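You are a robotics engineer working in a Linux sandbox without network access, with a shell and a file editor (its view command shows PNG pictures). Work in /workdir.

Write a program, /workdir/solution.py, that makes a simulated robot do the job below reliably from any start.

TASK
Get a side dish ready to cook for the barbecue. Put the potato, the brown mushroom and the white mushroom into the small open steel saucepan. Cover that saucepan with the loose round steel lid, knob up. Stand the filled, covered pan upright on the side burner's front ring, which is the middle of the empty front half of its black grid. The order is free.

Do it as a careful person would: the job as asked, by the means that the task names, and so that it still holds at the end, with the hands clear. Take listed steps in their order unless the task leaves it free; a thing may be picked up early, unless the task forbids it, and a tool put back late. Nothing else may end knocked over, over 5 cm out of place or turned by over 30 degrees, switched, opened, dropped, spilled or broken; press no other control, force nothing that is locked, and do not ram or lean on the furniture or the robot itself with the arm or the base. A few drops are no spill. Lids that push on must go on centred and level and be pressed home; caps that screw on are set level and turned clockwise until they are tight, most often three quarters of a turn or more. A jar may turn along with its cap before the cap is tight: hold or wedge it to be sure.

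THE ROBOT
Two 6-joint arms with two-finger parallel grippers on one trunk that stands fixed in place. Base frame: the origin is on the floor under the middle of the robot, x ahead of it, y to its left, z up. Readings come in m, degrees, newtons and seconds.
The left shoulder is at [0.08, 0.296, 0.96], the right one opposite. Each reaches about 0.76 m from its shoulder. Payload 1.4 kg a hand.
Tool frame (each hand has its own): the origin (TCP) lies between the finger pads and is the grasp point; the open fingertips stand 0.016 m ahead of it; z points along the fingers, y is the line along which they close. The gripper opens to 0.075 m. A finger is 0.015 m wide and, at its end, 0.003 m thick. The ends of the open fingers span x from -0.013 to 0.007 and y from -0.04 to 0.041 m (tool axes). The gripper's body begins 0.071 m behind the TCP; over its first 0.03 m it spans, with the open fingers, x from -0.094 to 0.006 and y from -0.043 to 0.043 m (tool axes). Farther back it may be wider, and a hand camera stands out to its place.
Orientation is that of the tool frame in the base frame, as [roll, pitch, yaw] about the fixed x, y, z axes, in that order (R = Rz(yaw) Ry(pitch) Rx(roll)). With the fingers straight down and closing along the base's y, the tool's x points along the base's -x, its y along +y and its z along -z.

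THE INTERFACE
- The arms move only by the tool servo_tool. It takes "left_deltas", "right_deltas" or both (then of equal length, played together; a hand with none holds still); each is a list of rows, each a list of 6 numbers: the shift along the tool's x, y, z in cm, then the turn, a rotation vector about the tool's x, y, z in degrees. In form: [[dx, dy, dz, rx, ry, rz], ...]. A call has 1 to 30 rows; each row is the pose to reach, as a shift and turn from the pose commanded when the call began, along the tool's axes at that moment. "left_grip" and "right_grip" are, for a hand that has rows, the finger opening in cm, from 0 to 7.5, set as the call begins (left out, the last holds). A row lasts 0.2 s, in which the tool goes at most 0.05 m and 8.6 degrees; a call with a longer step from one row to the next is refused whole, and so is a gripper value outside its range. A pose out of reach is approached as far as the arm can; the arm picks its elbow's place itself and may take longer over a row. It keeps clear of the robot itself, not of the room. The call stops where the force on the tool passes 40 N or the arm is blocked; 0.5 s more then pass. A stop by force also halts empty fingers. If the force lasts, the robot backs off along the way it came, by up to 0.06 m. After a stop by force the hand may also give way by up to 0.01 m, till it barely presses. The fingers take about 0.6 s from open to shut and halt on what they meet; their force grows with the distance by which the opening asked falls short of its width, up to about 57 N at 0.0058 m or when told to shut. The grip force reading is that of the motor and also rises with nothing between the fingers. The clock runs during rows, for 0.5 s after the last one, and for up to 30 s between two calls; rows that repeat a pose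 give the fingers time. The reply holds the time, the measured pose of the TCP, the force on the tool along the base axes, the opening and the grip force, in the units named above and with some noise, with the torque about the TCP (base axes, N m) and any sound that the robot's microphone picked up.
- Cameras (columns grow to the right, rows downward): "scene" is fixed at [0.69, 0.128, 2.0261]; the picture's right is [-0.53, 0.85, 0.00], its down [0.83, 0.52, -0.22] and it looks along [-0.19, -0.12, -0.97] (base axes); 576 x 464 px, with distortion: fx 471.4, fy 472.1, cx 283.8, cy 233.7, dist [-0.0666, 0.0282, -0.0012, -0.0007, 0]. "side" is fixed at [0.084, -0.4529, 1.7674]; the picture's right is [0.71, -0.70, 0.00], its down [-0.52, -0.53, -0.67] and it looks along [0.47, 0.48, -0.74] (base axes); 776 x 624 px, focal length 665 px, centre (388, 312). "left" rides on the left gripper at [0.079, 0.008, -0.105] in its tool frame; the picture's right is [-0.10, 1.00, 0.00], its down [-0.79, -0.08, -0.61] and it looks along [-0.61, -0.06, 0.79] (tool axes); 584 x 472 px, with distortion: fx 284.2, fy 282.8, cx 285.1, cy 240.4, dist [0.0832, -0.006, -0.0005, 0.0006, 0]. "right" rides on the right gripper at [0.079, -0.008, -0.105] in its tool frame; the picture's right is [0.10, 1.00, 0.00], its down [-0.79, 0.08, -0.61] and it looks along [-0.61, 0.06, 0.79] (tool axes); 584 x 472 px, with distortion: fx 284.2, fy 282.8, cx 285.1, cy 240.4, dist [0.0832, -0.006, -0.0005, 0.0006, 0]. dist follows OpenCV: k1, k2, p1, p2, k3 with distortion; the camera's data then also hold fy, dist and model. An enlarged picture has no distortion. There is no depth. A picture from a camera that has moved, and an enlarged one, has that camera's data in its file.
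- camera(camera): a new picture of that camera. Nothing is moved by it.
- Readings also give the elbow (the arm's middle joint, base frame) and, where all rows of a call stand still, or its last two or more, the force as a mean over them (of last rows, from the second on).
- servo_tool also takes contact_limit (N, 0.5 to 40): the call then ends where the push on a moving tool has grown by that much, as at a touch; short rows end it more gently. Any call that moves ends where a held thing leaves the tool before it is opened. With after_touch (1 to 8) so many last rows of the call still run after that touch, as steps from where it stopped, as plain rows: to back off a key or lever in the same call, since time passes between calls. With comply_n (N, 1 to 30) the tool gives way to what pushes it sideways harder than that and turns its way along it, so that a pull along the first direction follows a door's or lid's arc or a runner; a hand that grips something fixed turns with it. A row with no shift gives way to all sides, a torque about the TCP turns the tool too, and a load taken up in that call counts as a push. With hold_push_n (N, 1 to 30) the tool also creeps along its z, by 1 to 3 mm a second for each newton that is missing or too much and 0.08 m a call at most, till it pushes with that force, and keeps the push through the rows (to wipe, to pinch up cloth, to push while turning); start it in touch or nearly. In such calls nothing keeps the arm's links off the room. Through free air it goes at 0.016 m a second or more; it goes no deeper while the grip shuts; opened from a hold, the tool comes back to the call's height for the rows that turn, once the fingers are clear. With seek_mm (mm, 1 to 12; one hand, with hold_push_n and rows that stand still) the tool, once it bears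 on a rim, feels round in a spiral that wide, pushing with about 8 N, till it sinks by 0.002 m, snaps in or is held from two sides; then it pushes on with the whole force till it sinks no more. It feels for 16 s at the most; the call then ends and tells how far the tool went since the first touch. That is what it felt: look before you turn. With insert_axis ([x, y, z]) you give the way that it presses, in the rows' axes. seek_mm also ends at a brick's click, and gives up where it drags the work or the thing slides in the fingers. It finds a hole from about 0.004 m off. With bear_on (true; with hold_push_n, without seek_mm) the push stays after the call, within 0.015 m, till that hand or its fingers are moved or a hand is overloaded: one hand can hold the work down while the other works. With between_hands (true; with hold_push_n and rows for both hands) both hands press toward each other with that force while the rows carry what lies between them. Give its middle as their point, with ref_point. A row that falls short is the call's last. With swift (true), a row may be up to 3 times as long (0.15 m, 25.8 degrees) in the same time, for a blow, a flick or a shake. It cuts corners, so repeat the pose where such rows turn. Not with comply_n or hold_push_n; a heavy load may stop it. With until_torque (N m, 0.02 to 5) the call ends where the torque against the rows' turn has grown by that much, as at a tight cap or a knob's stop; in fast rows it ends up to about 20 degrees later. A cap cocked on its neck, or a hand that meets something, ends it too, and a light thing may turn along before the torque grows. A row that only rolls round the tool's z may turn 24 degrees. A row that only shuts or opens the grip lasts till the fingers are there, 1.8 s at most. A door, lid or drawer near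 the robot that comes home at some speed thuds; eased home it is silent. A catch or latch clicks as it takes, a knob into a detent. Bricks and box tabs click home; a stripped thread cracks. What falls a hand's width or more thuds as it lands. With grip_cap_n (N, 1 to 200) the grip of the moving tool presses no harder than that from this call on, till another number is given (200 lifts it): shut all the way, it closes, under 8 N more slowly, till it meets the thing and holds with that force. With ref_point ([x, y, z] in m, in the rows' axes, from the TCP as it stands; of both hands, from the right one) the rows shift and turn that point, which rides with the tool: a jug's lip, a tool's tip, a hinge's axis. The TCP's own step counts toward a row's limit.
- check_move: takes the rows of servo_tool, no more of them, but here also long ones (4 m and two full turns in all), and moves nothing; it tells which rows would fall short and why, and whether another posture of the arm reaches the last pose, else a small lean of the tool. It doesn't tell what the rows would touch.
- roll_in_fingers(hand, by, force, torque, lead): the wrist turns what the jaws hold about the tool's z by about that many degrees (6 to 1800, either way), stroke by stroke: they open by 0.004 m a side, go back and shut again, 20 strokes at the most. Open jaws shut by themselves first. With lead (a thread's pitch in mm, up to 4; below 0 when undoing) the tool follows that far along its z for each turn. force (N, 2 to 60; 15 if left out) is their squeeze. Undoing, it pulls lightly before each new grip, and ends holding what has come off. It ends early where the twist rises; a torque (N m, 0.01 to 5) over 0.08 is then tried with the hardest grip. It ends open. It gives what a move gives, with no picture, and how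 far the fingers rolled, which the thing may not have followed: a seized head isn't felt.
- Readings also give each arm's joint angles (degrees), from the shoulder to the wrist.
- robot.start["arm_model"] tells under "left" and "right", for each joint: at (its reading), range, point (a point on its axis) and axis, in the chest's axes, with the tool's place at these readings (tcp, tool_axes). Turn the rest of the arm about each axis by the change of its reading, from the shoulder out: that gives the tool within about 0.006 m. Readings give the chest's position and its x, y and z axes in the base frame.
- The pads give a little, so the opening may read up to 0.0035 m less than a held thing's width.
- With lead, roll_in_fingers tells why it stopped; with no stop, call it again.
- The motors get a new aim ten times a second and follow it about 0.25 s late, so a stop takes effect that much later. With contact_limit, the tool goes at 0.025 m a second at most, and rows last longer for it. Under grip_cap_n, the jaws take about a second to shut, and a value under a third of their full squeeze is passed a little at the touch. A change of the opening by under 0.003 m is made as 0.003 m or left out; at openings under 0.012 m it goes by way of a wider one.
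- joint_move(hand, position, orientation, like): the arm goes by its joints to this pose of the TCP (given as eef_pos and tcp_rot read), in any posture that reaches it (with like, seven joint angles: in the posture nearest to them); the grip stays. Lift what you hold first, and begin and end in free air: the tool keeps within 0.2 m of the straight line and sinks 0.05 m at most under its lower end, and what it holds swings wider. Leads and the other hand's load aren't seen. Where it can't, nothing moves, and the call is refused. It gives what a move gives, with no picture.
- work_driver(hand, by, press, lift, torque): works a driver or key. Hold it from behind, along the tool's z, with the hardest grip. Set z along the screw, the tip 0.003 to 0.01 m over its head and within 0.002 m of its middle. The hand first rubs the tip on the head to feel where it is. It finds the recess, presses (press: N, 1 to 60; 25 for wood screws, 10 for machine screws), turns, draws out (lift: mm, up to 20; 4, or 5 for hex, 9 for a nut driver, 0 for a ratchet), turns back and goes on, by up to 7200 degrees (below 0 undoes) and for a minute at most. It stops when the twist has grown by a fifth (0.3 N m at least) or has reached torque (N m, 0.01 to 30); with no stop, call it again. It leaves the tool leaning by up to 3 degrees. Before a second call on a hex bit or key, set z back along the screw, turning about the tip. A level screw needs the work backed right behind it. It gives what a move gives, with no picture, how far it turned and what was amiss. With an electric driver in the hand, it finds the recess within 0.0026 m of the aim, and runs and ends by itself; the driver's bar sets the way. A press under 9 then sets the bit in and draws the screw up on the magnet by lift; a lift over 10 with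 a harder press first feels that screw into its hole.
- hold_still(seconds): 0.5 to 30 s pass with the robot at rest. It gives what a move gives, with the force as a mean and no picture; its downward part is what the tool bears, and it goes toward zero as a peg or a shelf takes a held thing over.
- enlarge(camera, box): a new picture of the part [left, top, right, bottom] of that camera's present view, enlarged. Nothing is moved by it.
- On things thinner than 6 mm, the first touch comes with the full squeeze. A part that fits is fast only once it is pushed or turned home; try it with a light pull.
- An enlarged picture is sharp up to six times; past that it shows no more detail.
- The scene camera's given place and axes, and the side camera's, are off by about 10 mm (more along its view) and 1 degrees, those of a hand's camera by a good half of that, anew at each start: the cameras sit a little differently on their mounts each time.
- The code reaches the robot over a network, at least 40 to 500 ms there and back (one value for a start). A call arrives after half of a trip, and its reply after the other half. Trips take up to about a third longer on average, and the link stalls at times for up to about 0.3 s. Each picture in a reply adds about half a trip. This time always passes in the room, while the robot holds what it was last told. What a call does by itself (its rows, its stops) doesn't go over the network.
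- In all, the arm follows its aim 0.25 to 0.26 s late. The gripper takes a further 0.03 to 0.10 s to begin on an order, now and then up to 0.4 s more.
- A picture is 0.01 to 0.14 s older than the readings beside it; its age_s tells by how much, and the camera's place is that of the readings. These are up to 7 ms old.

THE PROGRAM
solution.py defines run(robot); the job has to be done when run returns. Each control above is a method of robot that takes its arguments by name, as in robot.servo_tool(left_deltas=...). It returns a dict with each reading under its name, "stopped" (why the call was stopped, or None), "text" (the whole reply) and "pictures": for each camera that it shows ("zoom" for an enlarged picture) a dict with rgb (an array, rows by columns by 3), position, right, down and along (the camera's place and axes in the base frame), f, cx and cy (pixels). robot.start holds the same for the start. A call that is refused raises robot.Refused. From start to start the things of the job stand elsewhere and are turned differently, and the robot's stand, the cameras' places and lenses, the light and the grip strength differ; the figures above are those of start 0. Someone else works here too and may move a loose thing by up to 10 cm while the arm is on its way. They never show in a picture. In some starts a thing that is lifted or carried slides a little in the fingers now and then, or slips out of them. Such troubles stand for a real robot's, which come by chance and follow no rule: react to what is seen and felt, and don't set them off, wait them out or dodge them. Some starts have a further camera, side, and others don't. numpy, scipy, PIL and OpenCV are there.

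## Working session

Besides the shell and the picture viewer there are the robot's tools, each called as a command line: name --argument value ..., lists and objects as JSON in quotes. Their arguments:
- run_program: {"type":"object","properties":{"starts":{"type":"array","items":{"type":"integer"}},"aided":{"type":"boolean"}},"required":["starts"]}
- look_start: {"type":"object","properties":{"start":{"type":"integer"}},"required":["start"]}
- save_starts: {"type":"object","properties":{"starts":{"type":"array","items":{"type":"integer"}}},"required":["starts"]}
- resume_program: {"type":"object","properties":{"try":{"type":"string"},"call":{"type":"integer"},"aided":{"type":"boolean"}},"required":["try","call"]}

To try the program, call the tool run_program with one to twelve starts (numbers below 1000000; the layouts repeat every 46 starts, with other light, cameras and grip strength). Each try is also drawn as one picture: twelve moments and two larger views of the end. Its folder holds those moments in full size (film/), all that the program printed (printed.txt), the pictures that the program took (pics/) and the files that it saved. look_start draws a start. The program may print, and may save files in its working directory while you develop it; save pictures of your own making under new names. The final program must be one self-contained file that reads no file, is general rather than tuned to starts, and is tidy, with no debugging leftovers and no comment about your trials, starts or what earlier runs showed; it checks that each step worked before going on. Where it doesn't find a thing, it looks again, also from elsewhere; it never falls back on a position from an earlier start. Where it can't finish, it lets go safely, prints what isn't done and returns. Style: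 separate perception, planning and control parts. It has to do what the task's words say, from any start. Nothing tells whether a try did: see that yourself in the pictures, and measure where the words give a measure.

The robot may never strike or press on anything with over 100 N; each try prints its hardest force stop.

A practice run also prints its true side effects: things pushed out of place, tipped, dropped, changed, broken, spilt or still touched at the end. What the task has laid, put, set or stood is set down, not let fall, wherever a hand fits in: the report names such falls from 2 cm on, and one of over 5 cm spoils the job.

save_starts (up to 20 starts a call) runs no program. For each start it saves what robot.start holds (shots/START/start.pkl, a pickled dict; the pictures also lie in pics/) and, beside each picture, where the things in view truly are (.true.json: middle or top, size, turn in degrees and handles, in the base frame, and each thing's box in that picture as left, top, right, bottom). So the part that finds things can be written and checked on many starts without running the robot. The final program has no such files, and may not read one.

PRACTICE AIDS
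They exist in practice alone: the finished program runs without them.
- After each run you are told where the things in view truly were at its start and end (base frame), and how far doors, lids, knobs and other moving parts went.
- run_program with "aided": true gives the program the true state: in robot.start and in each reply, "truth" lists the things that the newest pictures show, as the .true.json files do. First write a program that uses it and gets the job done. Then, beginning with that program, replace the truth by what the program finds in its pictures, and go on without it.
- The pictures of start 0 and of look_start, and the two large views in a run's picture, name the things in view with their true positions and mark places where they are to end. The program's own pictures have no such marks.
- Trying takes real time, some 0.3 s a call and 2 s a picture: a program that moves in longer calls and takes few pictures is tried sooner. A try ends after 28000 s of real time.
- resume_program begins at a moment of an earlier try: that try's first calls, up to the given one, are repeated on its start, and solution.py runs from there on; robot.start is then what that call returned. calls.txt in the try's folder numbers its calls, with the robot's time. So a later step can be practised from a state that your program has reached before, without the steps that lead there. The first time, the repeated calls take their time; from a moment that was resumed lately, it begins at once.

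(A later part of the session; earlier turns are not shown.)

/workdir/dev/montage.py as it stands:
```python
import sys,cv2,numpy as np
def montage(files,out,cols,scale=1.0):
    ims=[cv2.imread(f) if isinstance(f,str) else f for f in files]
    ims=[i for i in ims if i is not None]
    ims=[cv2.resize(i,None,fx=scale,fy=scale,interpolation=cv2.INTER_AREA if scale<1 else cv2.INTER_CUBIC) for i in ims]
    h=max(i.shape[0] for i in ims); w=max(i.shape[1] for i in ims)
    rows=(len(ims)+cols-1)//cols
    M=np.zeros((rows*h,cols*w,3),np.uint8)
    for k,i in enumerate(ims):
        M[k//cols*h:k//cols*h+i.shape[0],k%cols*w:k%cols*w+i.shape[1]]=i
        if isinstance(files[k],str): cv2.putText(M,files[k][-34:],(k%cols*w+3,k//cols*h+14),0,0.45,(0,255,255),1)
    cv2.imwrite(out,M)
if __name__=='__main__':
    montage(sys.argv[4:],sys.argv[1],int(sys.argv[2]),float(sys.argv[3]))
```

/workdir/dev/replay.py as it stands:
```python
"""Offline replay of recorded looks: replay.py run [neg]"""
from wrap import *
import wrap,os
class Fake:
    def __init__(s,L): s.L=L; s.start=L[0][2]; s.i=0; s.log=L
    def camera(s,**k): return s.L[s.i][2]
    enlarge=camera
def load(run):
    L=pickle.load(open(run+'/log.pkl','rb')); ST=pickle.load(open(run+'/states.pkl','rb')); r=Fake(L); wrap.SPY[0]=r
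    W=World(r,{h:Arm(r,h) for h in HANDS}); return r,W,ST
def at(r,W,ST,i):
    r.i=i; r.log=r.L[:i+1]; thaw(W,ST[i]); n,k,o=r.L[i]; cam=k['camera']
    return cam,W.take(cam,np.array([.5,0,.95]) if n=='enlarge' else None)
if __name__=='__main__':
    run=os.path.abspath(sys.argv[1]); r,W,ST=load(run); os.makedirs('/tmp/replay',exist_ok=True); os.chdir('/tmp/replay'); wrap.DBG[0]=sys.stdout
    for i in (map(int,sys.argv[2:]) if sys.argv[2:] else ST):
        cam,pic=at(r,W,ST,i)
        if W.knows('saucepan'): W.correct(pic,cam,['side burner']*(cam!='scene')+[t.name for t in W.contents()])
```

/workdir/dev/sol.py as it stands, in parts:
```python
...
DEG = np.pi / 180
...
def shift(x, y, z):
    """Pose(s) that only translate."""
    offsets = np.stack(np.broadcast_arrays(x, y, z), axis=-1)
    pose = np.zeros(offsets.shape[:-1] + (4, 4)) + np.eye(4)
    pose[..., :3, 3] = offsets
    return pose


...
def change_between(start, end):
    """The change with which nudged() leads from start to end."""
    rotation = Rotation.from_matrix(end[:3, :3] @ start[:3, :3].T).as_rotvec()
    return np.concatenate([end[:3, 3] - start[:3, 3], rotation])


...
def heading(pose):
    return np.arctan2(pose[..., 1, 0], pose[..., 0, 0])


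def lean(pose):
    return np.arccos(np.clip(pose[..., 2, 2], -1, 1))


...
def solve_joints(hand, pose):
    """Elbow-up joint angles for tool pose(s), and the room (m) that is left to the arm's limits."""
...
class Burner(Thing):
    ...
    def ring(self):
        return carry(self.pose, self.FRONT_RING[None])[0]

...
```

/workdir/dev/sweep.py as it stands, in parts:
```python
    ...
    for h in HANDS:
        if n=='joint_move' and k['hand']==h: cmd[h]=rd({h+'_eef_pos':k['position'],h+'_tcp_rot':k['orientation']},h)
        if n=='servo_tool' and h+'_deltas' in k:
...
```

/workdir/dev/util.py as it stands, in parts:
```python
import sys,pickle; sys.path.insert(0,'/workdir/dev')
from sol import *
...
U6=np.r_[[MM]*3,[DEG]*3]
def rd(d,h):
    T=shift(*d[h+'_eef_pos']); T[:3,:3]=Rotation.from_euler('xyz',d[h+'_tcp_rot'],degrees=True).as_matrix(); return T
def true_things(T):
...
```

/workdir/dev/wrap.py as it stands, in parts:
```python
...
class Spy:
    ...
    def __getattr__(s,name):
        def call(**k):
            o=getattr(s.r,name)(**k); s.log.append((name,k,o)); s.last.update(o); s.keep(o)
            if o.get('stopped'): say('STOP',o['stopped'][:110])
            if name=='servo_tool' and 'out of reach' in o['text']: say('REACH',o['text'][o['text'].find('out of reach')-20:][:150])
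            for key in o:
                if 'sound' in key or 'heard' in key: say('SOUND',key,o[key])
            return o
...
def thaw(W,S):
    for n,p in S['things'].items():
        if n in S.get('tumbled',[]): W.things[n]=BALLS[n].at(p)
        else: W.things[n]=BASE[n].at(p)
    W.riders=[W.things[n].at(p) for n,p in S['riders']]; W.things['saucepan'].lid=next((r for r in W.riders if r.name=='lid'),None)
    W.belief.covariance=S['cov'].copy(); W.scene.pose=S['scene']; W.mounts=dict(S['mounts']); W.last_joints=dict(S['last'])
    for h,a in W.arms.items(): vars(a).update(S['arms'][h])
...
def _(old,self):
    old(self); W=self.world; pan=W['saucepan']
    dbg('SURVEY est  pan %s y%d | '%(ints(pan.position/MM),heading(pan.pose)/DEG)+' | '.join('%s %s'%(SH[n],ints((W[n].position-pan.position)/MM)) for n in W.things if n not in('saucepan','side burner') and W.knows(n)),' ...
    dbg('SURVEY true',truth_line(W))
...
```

View /workdir/pics/m.jpg

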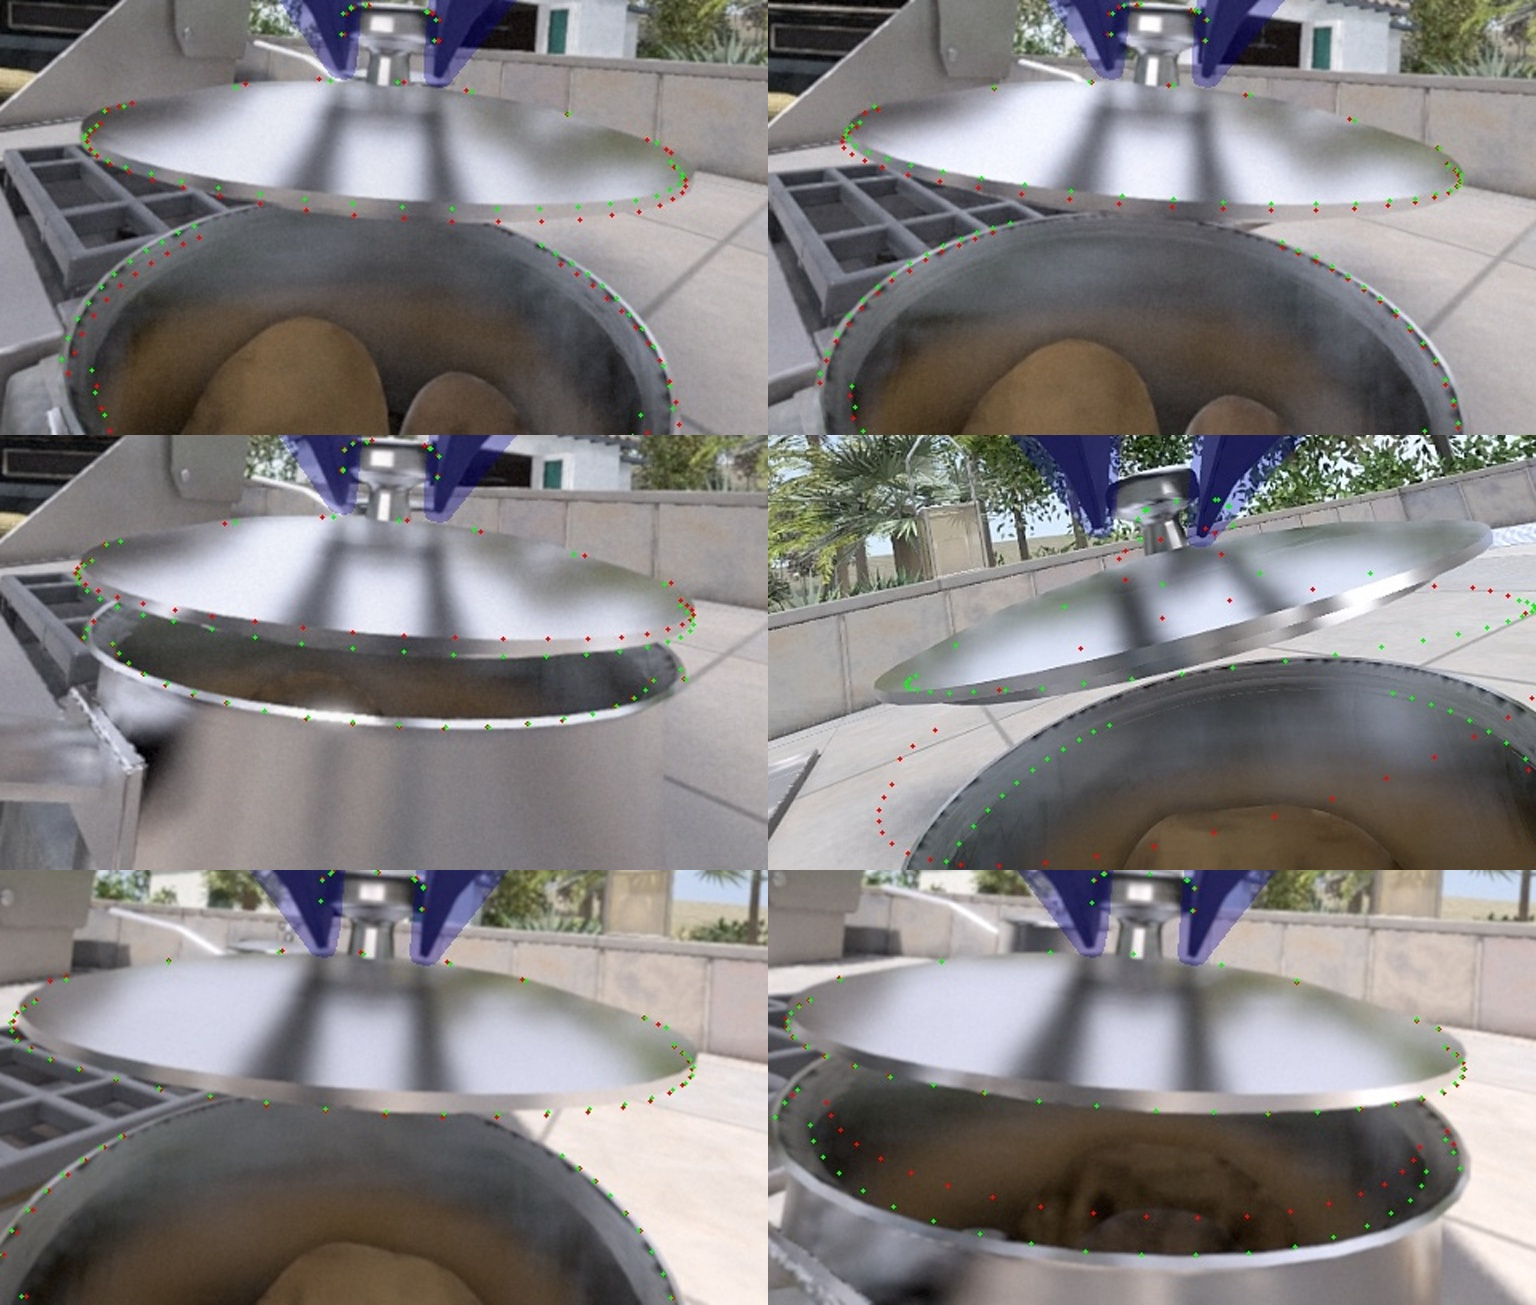

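```bash
cd /workdir; cat > /tmp/t.py <<'E'
import sys; sys.path.insert(0,'/workdir/dev')
from util import *
L=pickle.load(open('runs/013_start1/log.pkl','rb')); h='left'
for mode in ('keep','measured'):
  cmd=rd(L[0][2],h)
  for i,(n,k,o) in enumerate(L[:263]):
    if n=='joint_move' and k['hand']==h: cmd=rd({h+'_eef_pos':k['position'],h+'_tcp_rot':k['orientation']},h)
    if n=='servo_tool' and h+'_deltas' in k:
        r=np.array(k[h+'_deltas'][-1]); D=shift(*r[:3]/100); D[:3,:3]=Rotation.from_rotvec(r[3:],degrees=True).as_matrix(); cmd=cmd@D
        if o['stopped'] or (mode=='measured' and 'out of reach' in o['text']): cmd=rd(o,h)
        if i>=258: print(mode,i,(change_between(cmd,rd(o,h))/U6).round(1),solve_joints(h,cmd)[0]/DEG)
print(L[259][2]['stopped'], L[259][2].keys())
E
python3 /tmp/t.py; grep -l "REACH" runs/*/printed.txt; grep -h "out of reach" runs/*/printed.txt | cut -c1-200 | head
```

```text
keep 258 [-3.3 -1.3 14.3  2.9  2.8  0.2] [-25.1   61.74  45.75   8.83  76.28  84.97]
keep 259 [-3.4 -1.9 14.5  3.5  3.6  0.1] [-25.1   61.74  45.75   8.83  76.28  84.97]
keep 260 [-3.4 -1.9 14.5  3.5  3.6  0.1] [-25.1   61.74  45.75   8.83  76.28  84.97]
keep 261 [5.2 2.9 6.3 2.  2.1 0.1] [-30.23  62.57  40.03  27.45  79.7   66.02]
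keep 262 [ 7.4 -3.5 25.8  3.7  2.1 -0.1] [  5.78 -27.36 106.36  67.43  -5.     4.79]
measured 258 [-3.3 -1.3 14.3  2.9  2.8  0.2] [-25.1   61.74  45.75   8.83  76.28  84.97]
measured 259 [0. 0. 0. 0. 0. 0.] [-25.41  60.6   46.02   8.99  77.39  90.55]
measured 260 [0. 0. 0. 0. 0. 0.] [-25.41  60.6   46.02   8.99  77.39  90.55]
measured 261 [ 8.7  4.7 -7.6 -1.5 -1.5 -0.1] [-30.57  62.72  37.5   31.18  80.84  69.58]
measured 262 [  7.5   2.7 -17.    0.2  -1.5  -0.3] [  0.23 -19.75  89.82  79.66   1.12   1.92]
None dict_keys(['stopped', 'text', 'clock', 'left_eef_pos', 'left_tcp_rot', 'left_ft_force', 'left_mean force', 'left_wrist_torque', 'left_gripper_width', 'left_grip_force', 'left_joint angles', 'left_elbow', 'left hand out of reach, approached as far as the arm can', 'right_eef_pos', 'right_tcp_rot', 'right_ft_force', 'right_mean force', 'right_wrist_torque', 'right_gripper_width', 'right_grip_force', 'right_joint angles', 'right_elbow', "left joints allow a turn about the tool's z of", 'chest position', 'chest axes', 'truth', 'pictures'])
runs/013_start1/printed.txt
right hand out of reach, approached as far as the arm can: row 5 (row 5: joint 4 at its end (1 is at the shoulder); short by 0.019 m and 0.0 degrees)
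left hand out of reach, approached as far as the arm can: row 1 (row 1: the arm is stretched; short by 0.0 m and 4.0 degrees)
```

```bash
cd /workdir; cat > dev/pantrace.py <<'E'
from replay import *
for run in sys.argv[1:]:
    r,W,ST=load(run); L=r.L; print(run)
    ks=sorted(ST); c0=0
    for n,i in enumerate(ks[:-1]):
        thaw(W,ST[i]); hs=[h for h in HANDS if W.arms[h].load=='saucepan']
        prev=n and any(a['load']=='saucepan' for a in ST[ks[n-1]]['arms'].values())
        if not (hs or prev): continue
        T=L[i][2].get('truth') or []; lid=[t for t in T if t['name']=='small saucepan lid']; p=[t for t in T if t['name']=='small saucepan']; ring=[t for t in T if t['name']=='front ring']
        if not(lid and p and ring): continue
        y=p[0]['yaw']*DEG; c=np.array(p[0]['centre'])-.093*np.array([np.cos(y),np.sin(y),0]); c[2]=lid[0]['centre'][2]-.1055
        tr=(c-ring[0]['top'])/MM
        pri=(W['saucepan'].position-W['side burner'].ring)/MM; c0+=1
        if c0<12: print(' ',i,L[i][1]['camera'][0],'true',tr.round(),'t',p[0]['tilt'],'y',p[0]['yaw'],'prior',pri.round(),'t%.0f y%.0f'%(lean(W['saucepan'].pose)/DEG,heading(W['saucepan'].pose)/DEG),(W.arms['left'].joints/DEG).round(),(sag('left',W.arms['left'].joints,W.arms['left'].weight_point,W.arms['left'].weight)/DEG).round(1))
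E
python3 dev/pantrace.py runs/012_start0 runs/013_start{1,2,6,13} | cut -c1-170
```

```text
runs/012_start0
  194 l true [   4. -360.  -27.] t 0 y -167.0 prior [   5. -364.  -27.] t0 y-167 [ -38.   20.  126.  -49.  -20. -110.] [0. 0. 0. 0. 0. 0.]
  196 l true [17.  0. 31.] t 3 y -163.0 prior [ 6.  2. 40.] t0 y-160 [ 22.   1. 122.   3. -73. -75.] [ 0.   2.8  2.7  8.9  5.9 -3. ]
  197 s true [17.  0. 31.] t 3 y -163.0 prior [ 5.  2. 40.] t1 y-159 [ 22.   1. 122.   3. -73. -75.] [ 0.   2.8  2.7  8.9  5.9 -3. ]
  200 l true [ 5.  6. 41.] t 1 y -163.0 prior [-1.  2. 44.] t1 y-160 [ 24.  -1. 125.   0. -75. -75.] [ 0.   2.7  2.7  8.7  5.7 -3.1]
  201 s true [ 5.  7. 41.] t 1 y -163.0 prior [-1.  2. 44.] t1 y-160 [ 24.  -1. 125.   0. -75. -75.] [ 0.   2.7  2.7  8.7  5.7 -3.1]
  205 l true [ 3.  8. 19.] t 2 y -161.0 prior [-1.  1. 21.] t0 y-160 [ 24.   0. 131. -12. -75. -81.] [ 0.   2.7  2.7  9.1  4.9 -3.1]
  206 s true [ 3.  8. 19.] t 2 y -161.0 prior [-1.  0. 21.] t1 y-160 [ 24.   0. 131. -12. -75. -81.] [ 0.   2.7  2.7  9.1  4.9 -3.1]
  208 l true [4. 5. 5.] t 2 y -162.0 prior [-1.  1.  9.] t0 y-160 [ 23.   2. 133. -15. -74. -81.] [ 0.   2.7  2.6  9.2  4.9 -3.1]
  214 s true [3. 2. 1.] t 0 y -165.0 prior [-2. -1. -6.] t0 y-160 [ -1. -21.  91.  78.  -0.   1.] [0. 0. 0. 0. 0. 0.]
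runs/013_start1
  204 l true [-244. -261.  -25.] t 2 y 145.0 prior [-255. -265.  -26.] t3 y145 [-61.  35.  92.   6.  82.  76.] [0. 0. 0. 0. 0. 0.]
  206 l true [-35.  14.  85.] t 6 y 172.0 prior [-33.   7.  83.] t5 y175 [-27.  48.  53.  11.  80.  87.] [ 0.   4.3  2.9  9.6 -4.5  3.9]
  207 s true [-35.  14.  85.] t 6 y 172.0 prior [-32.   5.  90.] t6 y175 [-27.  48.  53.  11.  80.  87.] [ 0.   4.3  2.9  9.6 -4.5  3.9]
  212 l true [-25.  13.  37.] t 3 y 171.0 prior [-31.   6.  38.] t1 y171 [-26.  52.  55.  10.  79.  85.] [ 0.   4.4  2.9  9.6 -5.2  3.8]
  213 s true [-25.  13.  37.] t 3 y 171.0 prior [-31.   6.  38.] t1 y171 [-26.  52.  55.  10.  79.  85.] [ 0.   4.4  2.9  9.6 -5.2  3.8]
  216 s true [-25.  13.  35.] t 3 y 171.0 prior [-31.   7.  35.] t1 y170 [-26.  52.  54.  11.  79.  84.] [ 0.   4.4  2.9  9.6 -5.5  3.8]
  217 s true [-25.  13.  35.] t 3 y 171.0 prior [-31.   6.  36.] t1 y171 [-26.  52.  54.  11.  79.  84.] [ 0.   4.4  2.9  9.6 -5.5  3.8]
  219 l true [-23.  11.  33.] t 3 y 171.0 prior [-30.   4.  34.] t1 y170 [-26.  52.  55.  10.  79.  85.] [ 0.   4.4  2.9  9.6 -5.3  3.7]
  220 s true [-23.  12.  33.] t 3 y 171.0 prior [-30.   4.  34.] t1 y170 [-26.  52.  55.  10.  79.  85.] [ 0.   4.4  2.9  9.6 -5.3  3.7]
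  222 s true [-23.  12.  33.] t 3 y 171.0 prior [-29.   6.  31.] t2 y170 [-26.  52.  55.  10.  79.  85.] [ 0.   4.4  2.9  9.6 -5.3  3.7]
  223 s true [-23.  12.  33.] t 3 y 171.0 prior [-30.   5.  33.] t1 y171 [-26.  52.  55.  10.  79.  85.] [ 0.   4.4  2.9  9.6 -5.3  3.7]
runs/013_start2
  189 l true [   4. -360.  -27.] t 0 y -167.0 prior [   2. -364.  -26.] t0 y-168 [-33.  13. 135. -51. -36.  64.] [0. 0. 0. 0. 0. 0.]
  191 l true [-10.   4.  41.] t 2 y -55.0 prior [-13.   0.  48.] t1 y-55 [-19.  29.  88. -10.  62.  49.] [ 0.   2.8  1.9  1.5 -3.4 -7.3]
  192 s true [-10.   4.  41.] t 2 y -55.0 prior [-15.  -1.  45.] t2 y-55 [-19.  29.  88. -10.  62.  49.] [ 0.   2.8  1.9  1.5 -3.4 -7.3]
  196 l true [-8.  5. 41.] t 0 y -55.0 prior [-11.   1.  44.] t0 y-54 [-19.  30.  90. -18.  63.  53.] [ 0.   2.8  1.9  1.6 -2.4 -7.3]
  197 s true [-8.  5. 41.] t 0 y -55.0 prior [-11.   2.  44.] t2 y-54 [-19.  30.  90. -18.  63.  53.] [ 0.   2.8  1.9  1.6 -2.4 -7.3]
  200 l true [-2.  2. 19.] t 0 y -54.0 prior [-5.  0. 22.] t0 y-54 [-19.  34.  90. -22.  64.  53.] [ 0.   2.8  1.8  1.5 -2.4 -7.3]
  201 s true [-2.  2. 19.] t 0 y -54.0 prior [-5.  0. 22.] t2 y-54 [-19.  34.  90. -22.  64.  53.] [ 0.   2.8  1.8  1.5 -2.4 -7.3]
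  205 l true [1. 1. 5.] t 1 y -54.0 prior [-2. -0.  8.] t0 y-53 [-19.  36.  89. -23.  64.  52.] [ 0.   2.9  1.8  1.5 -2.5 -7.3]
  206 s true [1. 1. 5.] t 1 y -54.0 prior [-1. -1.  7.] t1 y-53 [-19.  36.  89. -23.  64.  52.] [ 0.   2.9  1.8  1.5 -2.5 -7.3]
  212 s true [2. 0. 1.] t 0 y -54.0 prior [-0. -2. -3.] t0 y-54 [  1. -19.  89.  82.  -0.  -2.] [0. 0. 0. 0. 0. 0.]
runs/013_start6
  187 l true [   3. -362.  -27.] t 0 y -168.0 prior [   2. -362.  -27.] t0 y-168 [-43.   4. 142. -54. -28.  67.] [0. 0. 0. 0. 0. 0.]
  189 l true [-5. 12. 39.] t 3 y -49.0 prior [-7. -2. 48.] t0 y-49 [-24.  26.  90. -10.  72.  45.] [ 0.   2.5  1.7 -0.1 -3.1 -7.3]
  190 s true [-5. 12. 39.] t 3 y -49.0 prior [-6. -2. 49.] t1 y-49 [-24.  26.  90. -10.  72.  45.] [ 0.   2.5  1.7 -0.1 -3.1 -7.3]
  195 l true [-8.  7. 31.] t 2 y -48.0 prior [-9.  1. 42.] t1 y-48 [-25.  29.  92. -18.  74.  53.] [ 0.   2.5  1.6 -0.6 -2.5 -7.5]
  196 s true [-8.  7. 31.] t 2 y -48.0 prior [-10.   2.  41.] t1 y-47 [-25.  29.  92. -18.  74.  53.] [ 0.   2.5  1.6 -0.6 -2.5 -7.5]
  199 l true [-3.  4. 13.] t 1 y -48.0 prior [-4.  0. 22.] t0 y-47 [-25.  31.  92. -20.  74.  51.] [ 0.   2.5  1.6 -0.6 -2.7 -7.5]
  200 s true [-3.  4. 13.] t 1 y -48.0 prior [-5.  1. 22.] t1 y-47 [-25.  31.  92. -20.  74.  51.] [ 0.   2.5  1.6 -0.6 -2.7 -7.5]
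  204 l true [-1.  3.  1.] t 1 y -48.0 prior [-3.  1. 10.] t0 y-48 [-25.  32.  92. -20.  74.  50.] [ 0.   2.5  1.5 -0.6 -2.9 -7.5]
  205 s true [-1.  3.  1.] t 1 y -48.0 prior [-2. -0. 10.] t1 y-48 [-25.  32.  92. -20.  74.  50.] [ 0.   2.5  1.5 -0.6 -2.9 -7.5]
  211 s true [10.  5.  1.] t 0 y -59.0 prior [ 4. -2. -0.] t0 y-48 [ -0. -20.  90.  78.  -1.   0.] [0. 0. 0. 0. 0. 0.]
runs/013_start13
  202 l true [   4. -359.  -27.] t 1 y -166.0 prior [  -5. -358.  -22.] t1 y-167 [ -35.   23.  121.  -40.  -23. -112.] [0. 0. 0. 0. 0. 0.]
  204 l true [ 7. -3. 23.] t 6 y -165.0 prior [-4.  1. 37.] t1 y-163 [ 22.   7. 115.  19. -75. -70.] [ 0.   2.8  2.5  7.2  7.7 -2.9]
  205 s true [ 7. -2. 23.] t 6 y -165.0 prior [-10.  -4.  36.] t2 y-163 [ 22.   7. 115.  19. -75. -70.] [ 0.   2.8  2.5  7.2  7.7 -2.9]
  210 l true [ 2.  5. 33.] t 2 y -164.0 prior [-7.  0. 39.] t0 y-162 [ 24.   5. 120.  11. -75. -72.] [ 0.   2.7  2.6  7.8  7.  -2.9]
  211 s true [ 2.  5. 33.] t 2 y -164.0 prior [-7. -0. 39.] t1 y-162 [ 24.   5. 120.  11. -75. -72.] [ 0.   2.7  2.6  7.8  7.  -2.9]
  216 l true [ 3.  5. 13.] t 3 y -163.0 prior [-6. -1. 18.] t1 y-162 [ 23.   6. 122.   6. -74. -72.] [ 0.   2.7  2.6  7.9  6.9 -2.9]
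  217 s true [ 3.  5. 13.] t 3 y -163.0 prior [-6. -0. 16.] t1 y-162 [ 23.   6. 122.   6. -74. -72.] [ 0.   2.7  2.6  7.9  6.9 -2.9]
  219 l true [6. 4. 7.] t 2 y -163.0 prior [-1.  1. 10.] t0 y-161 [ 23.   7. 124.   2. -74. -74.] [ 0.   2.8  2.6  8.2  6.6 -2.9]
  220 s true [6. 4. 7.] t 2 y -163.0 prior [-1.  1. 10.] t1 y-161 [ 23.   7. 124.   2. -74. -74.] [ 0.   2.8  2.6  8.2  6.6 -2.9]
  227 s true [3. 6. 1.] t 0 y -161.0 prior [-5. -1. -6.] t0 y-162 [  0. -21.  91.  83.   1.  -1.] [0. 0. 0. 0. 0. 0.]
```

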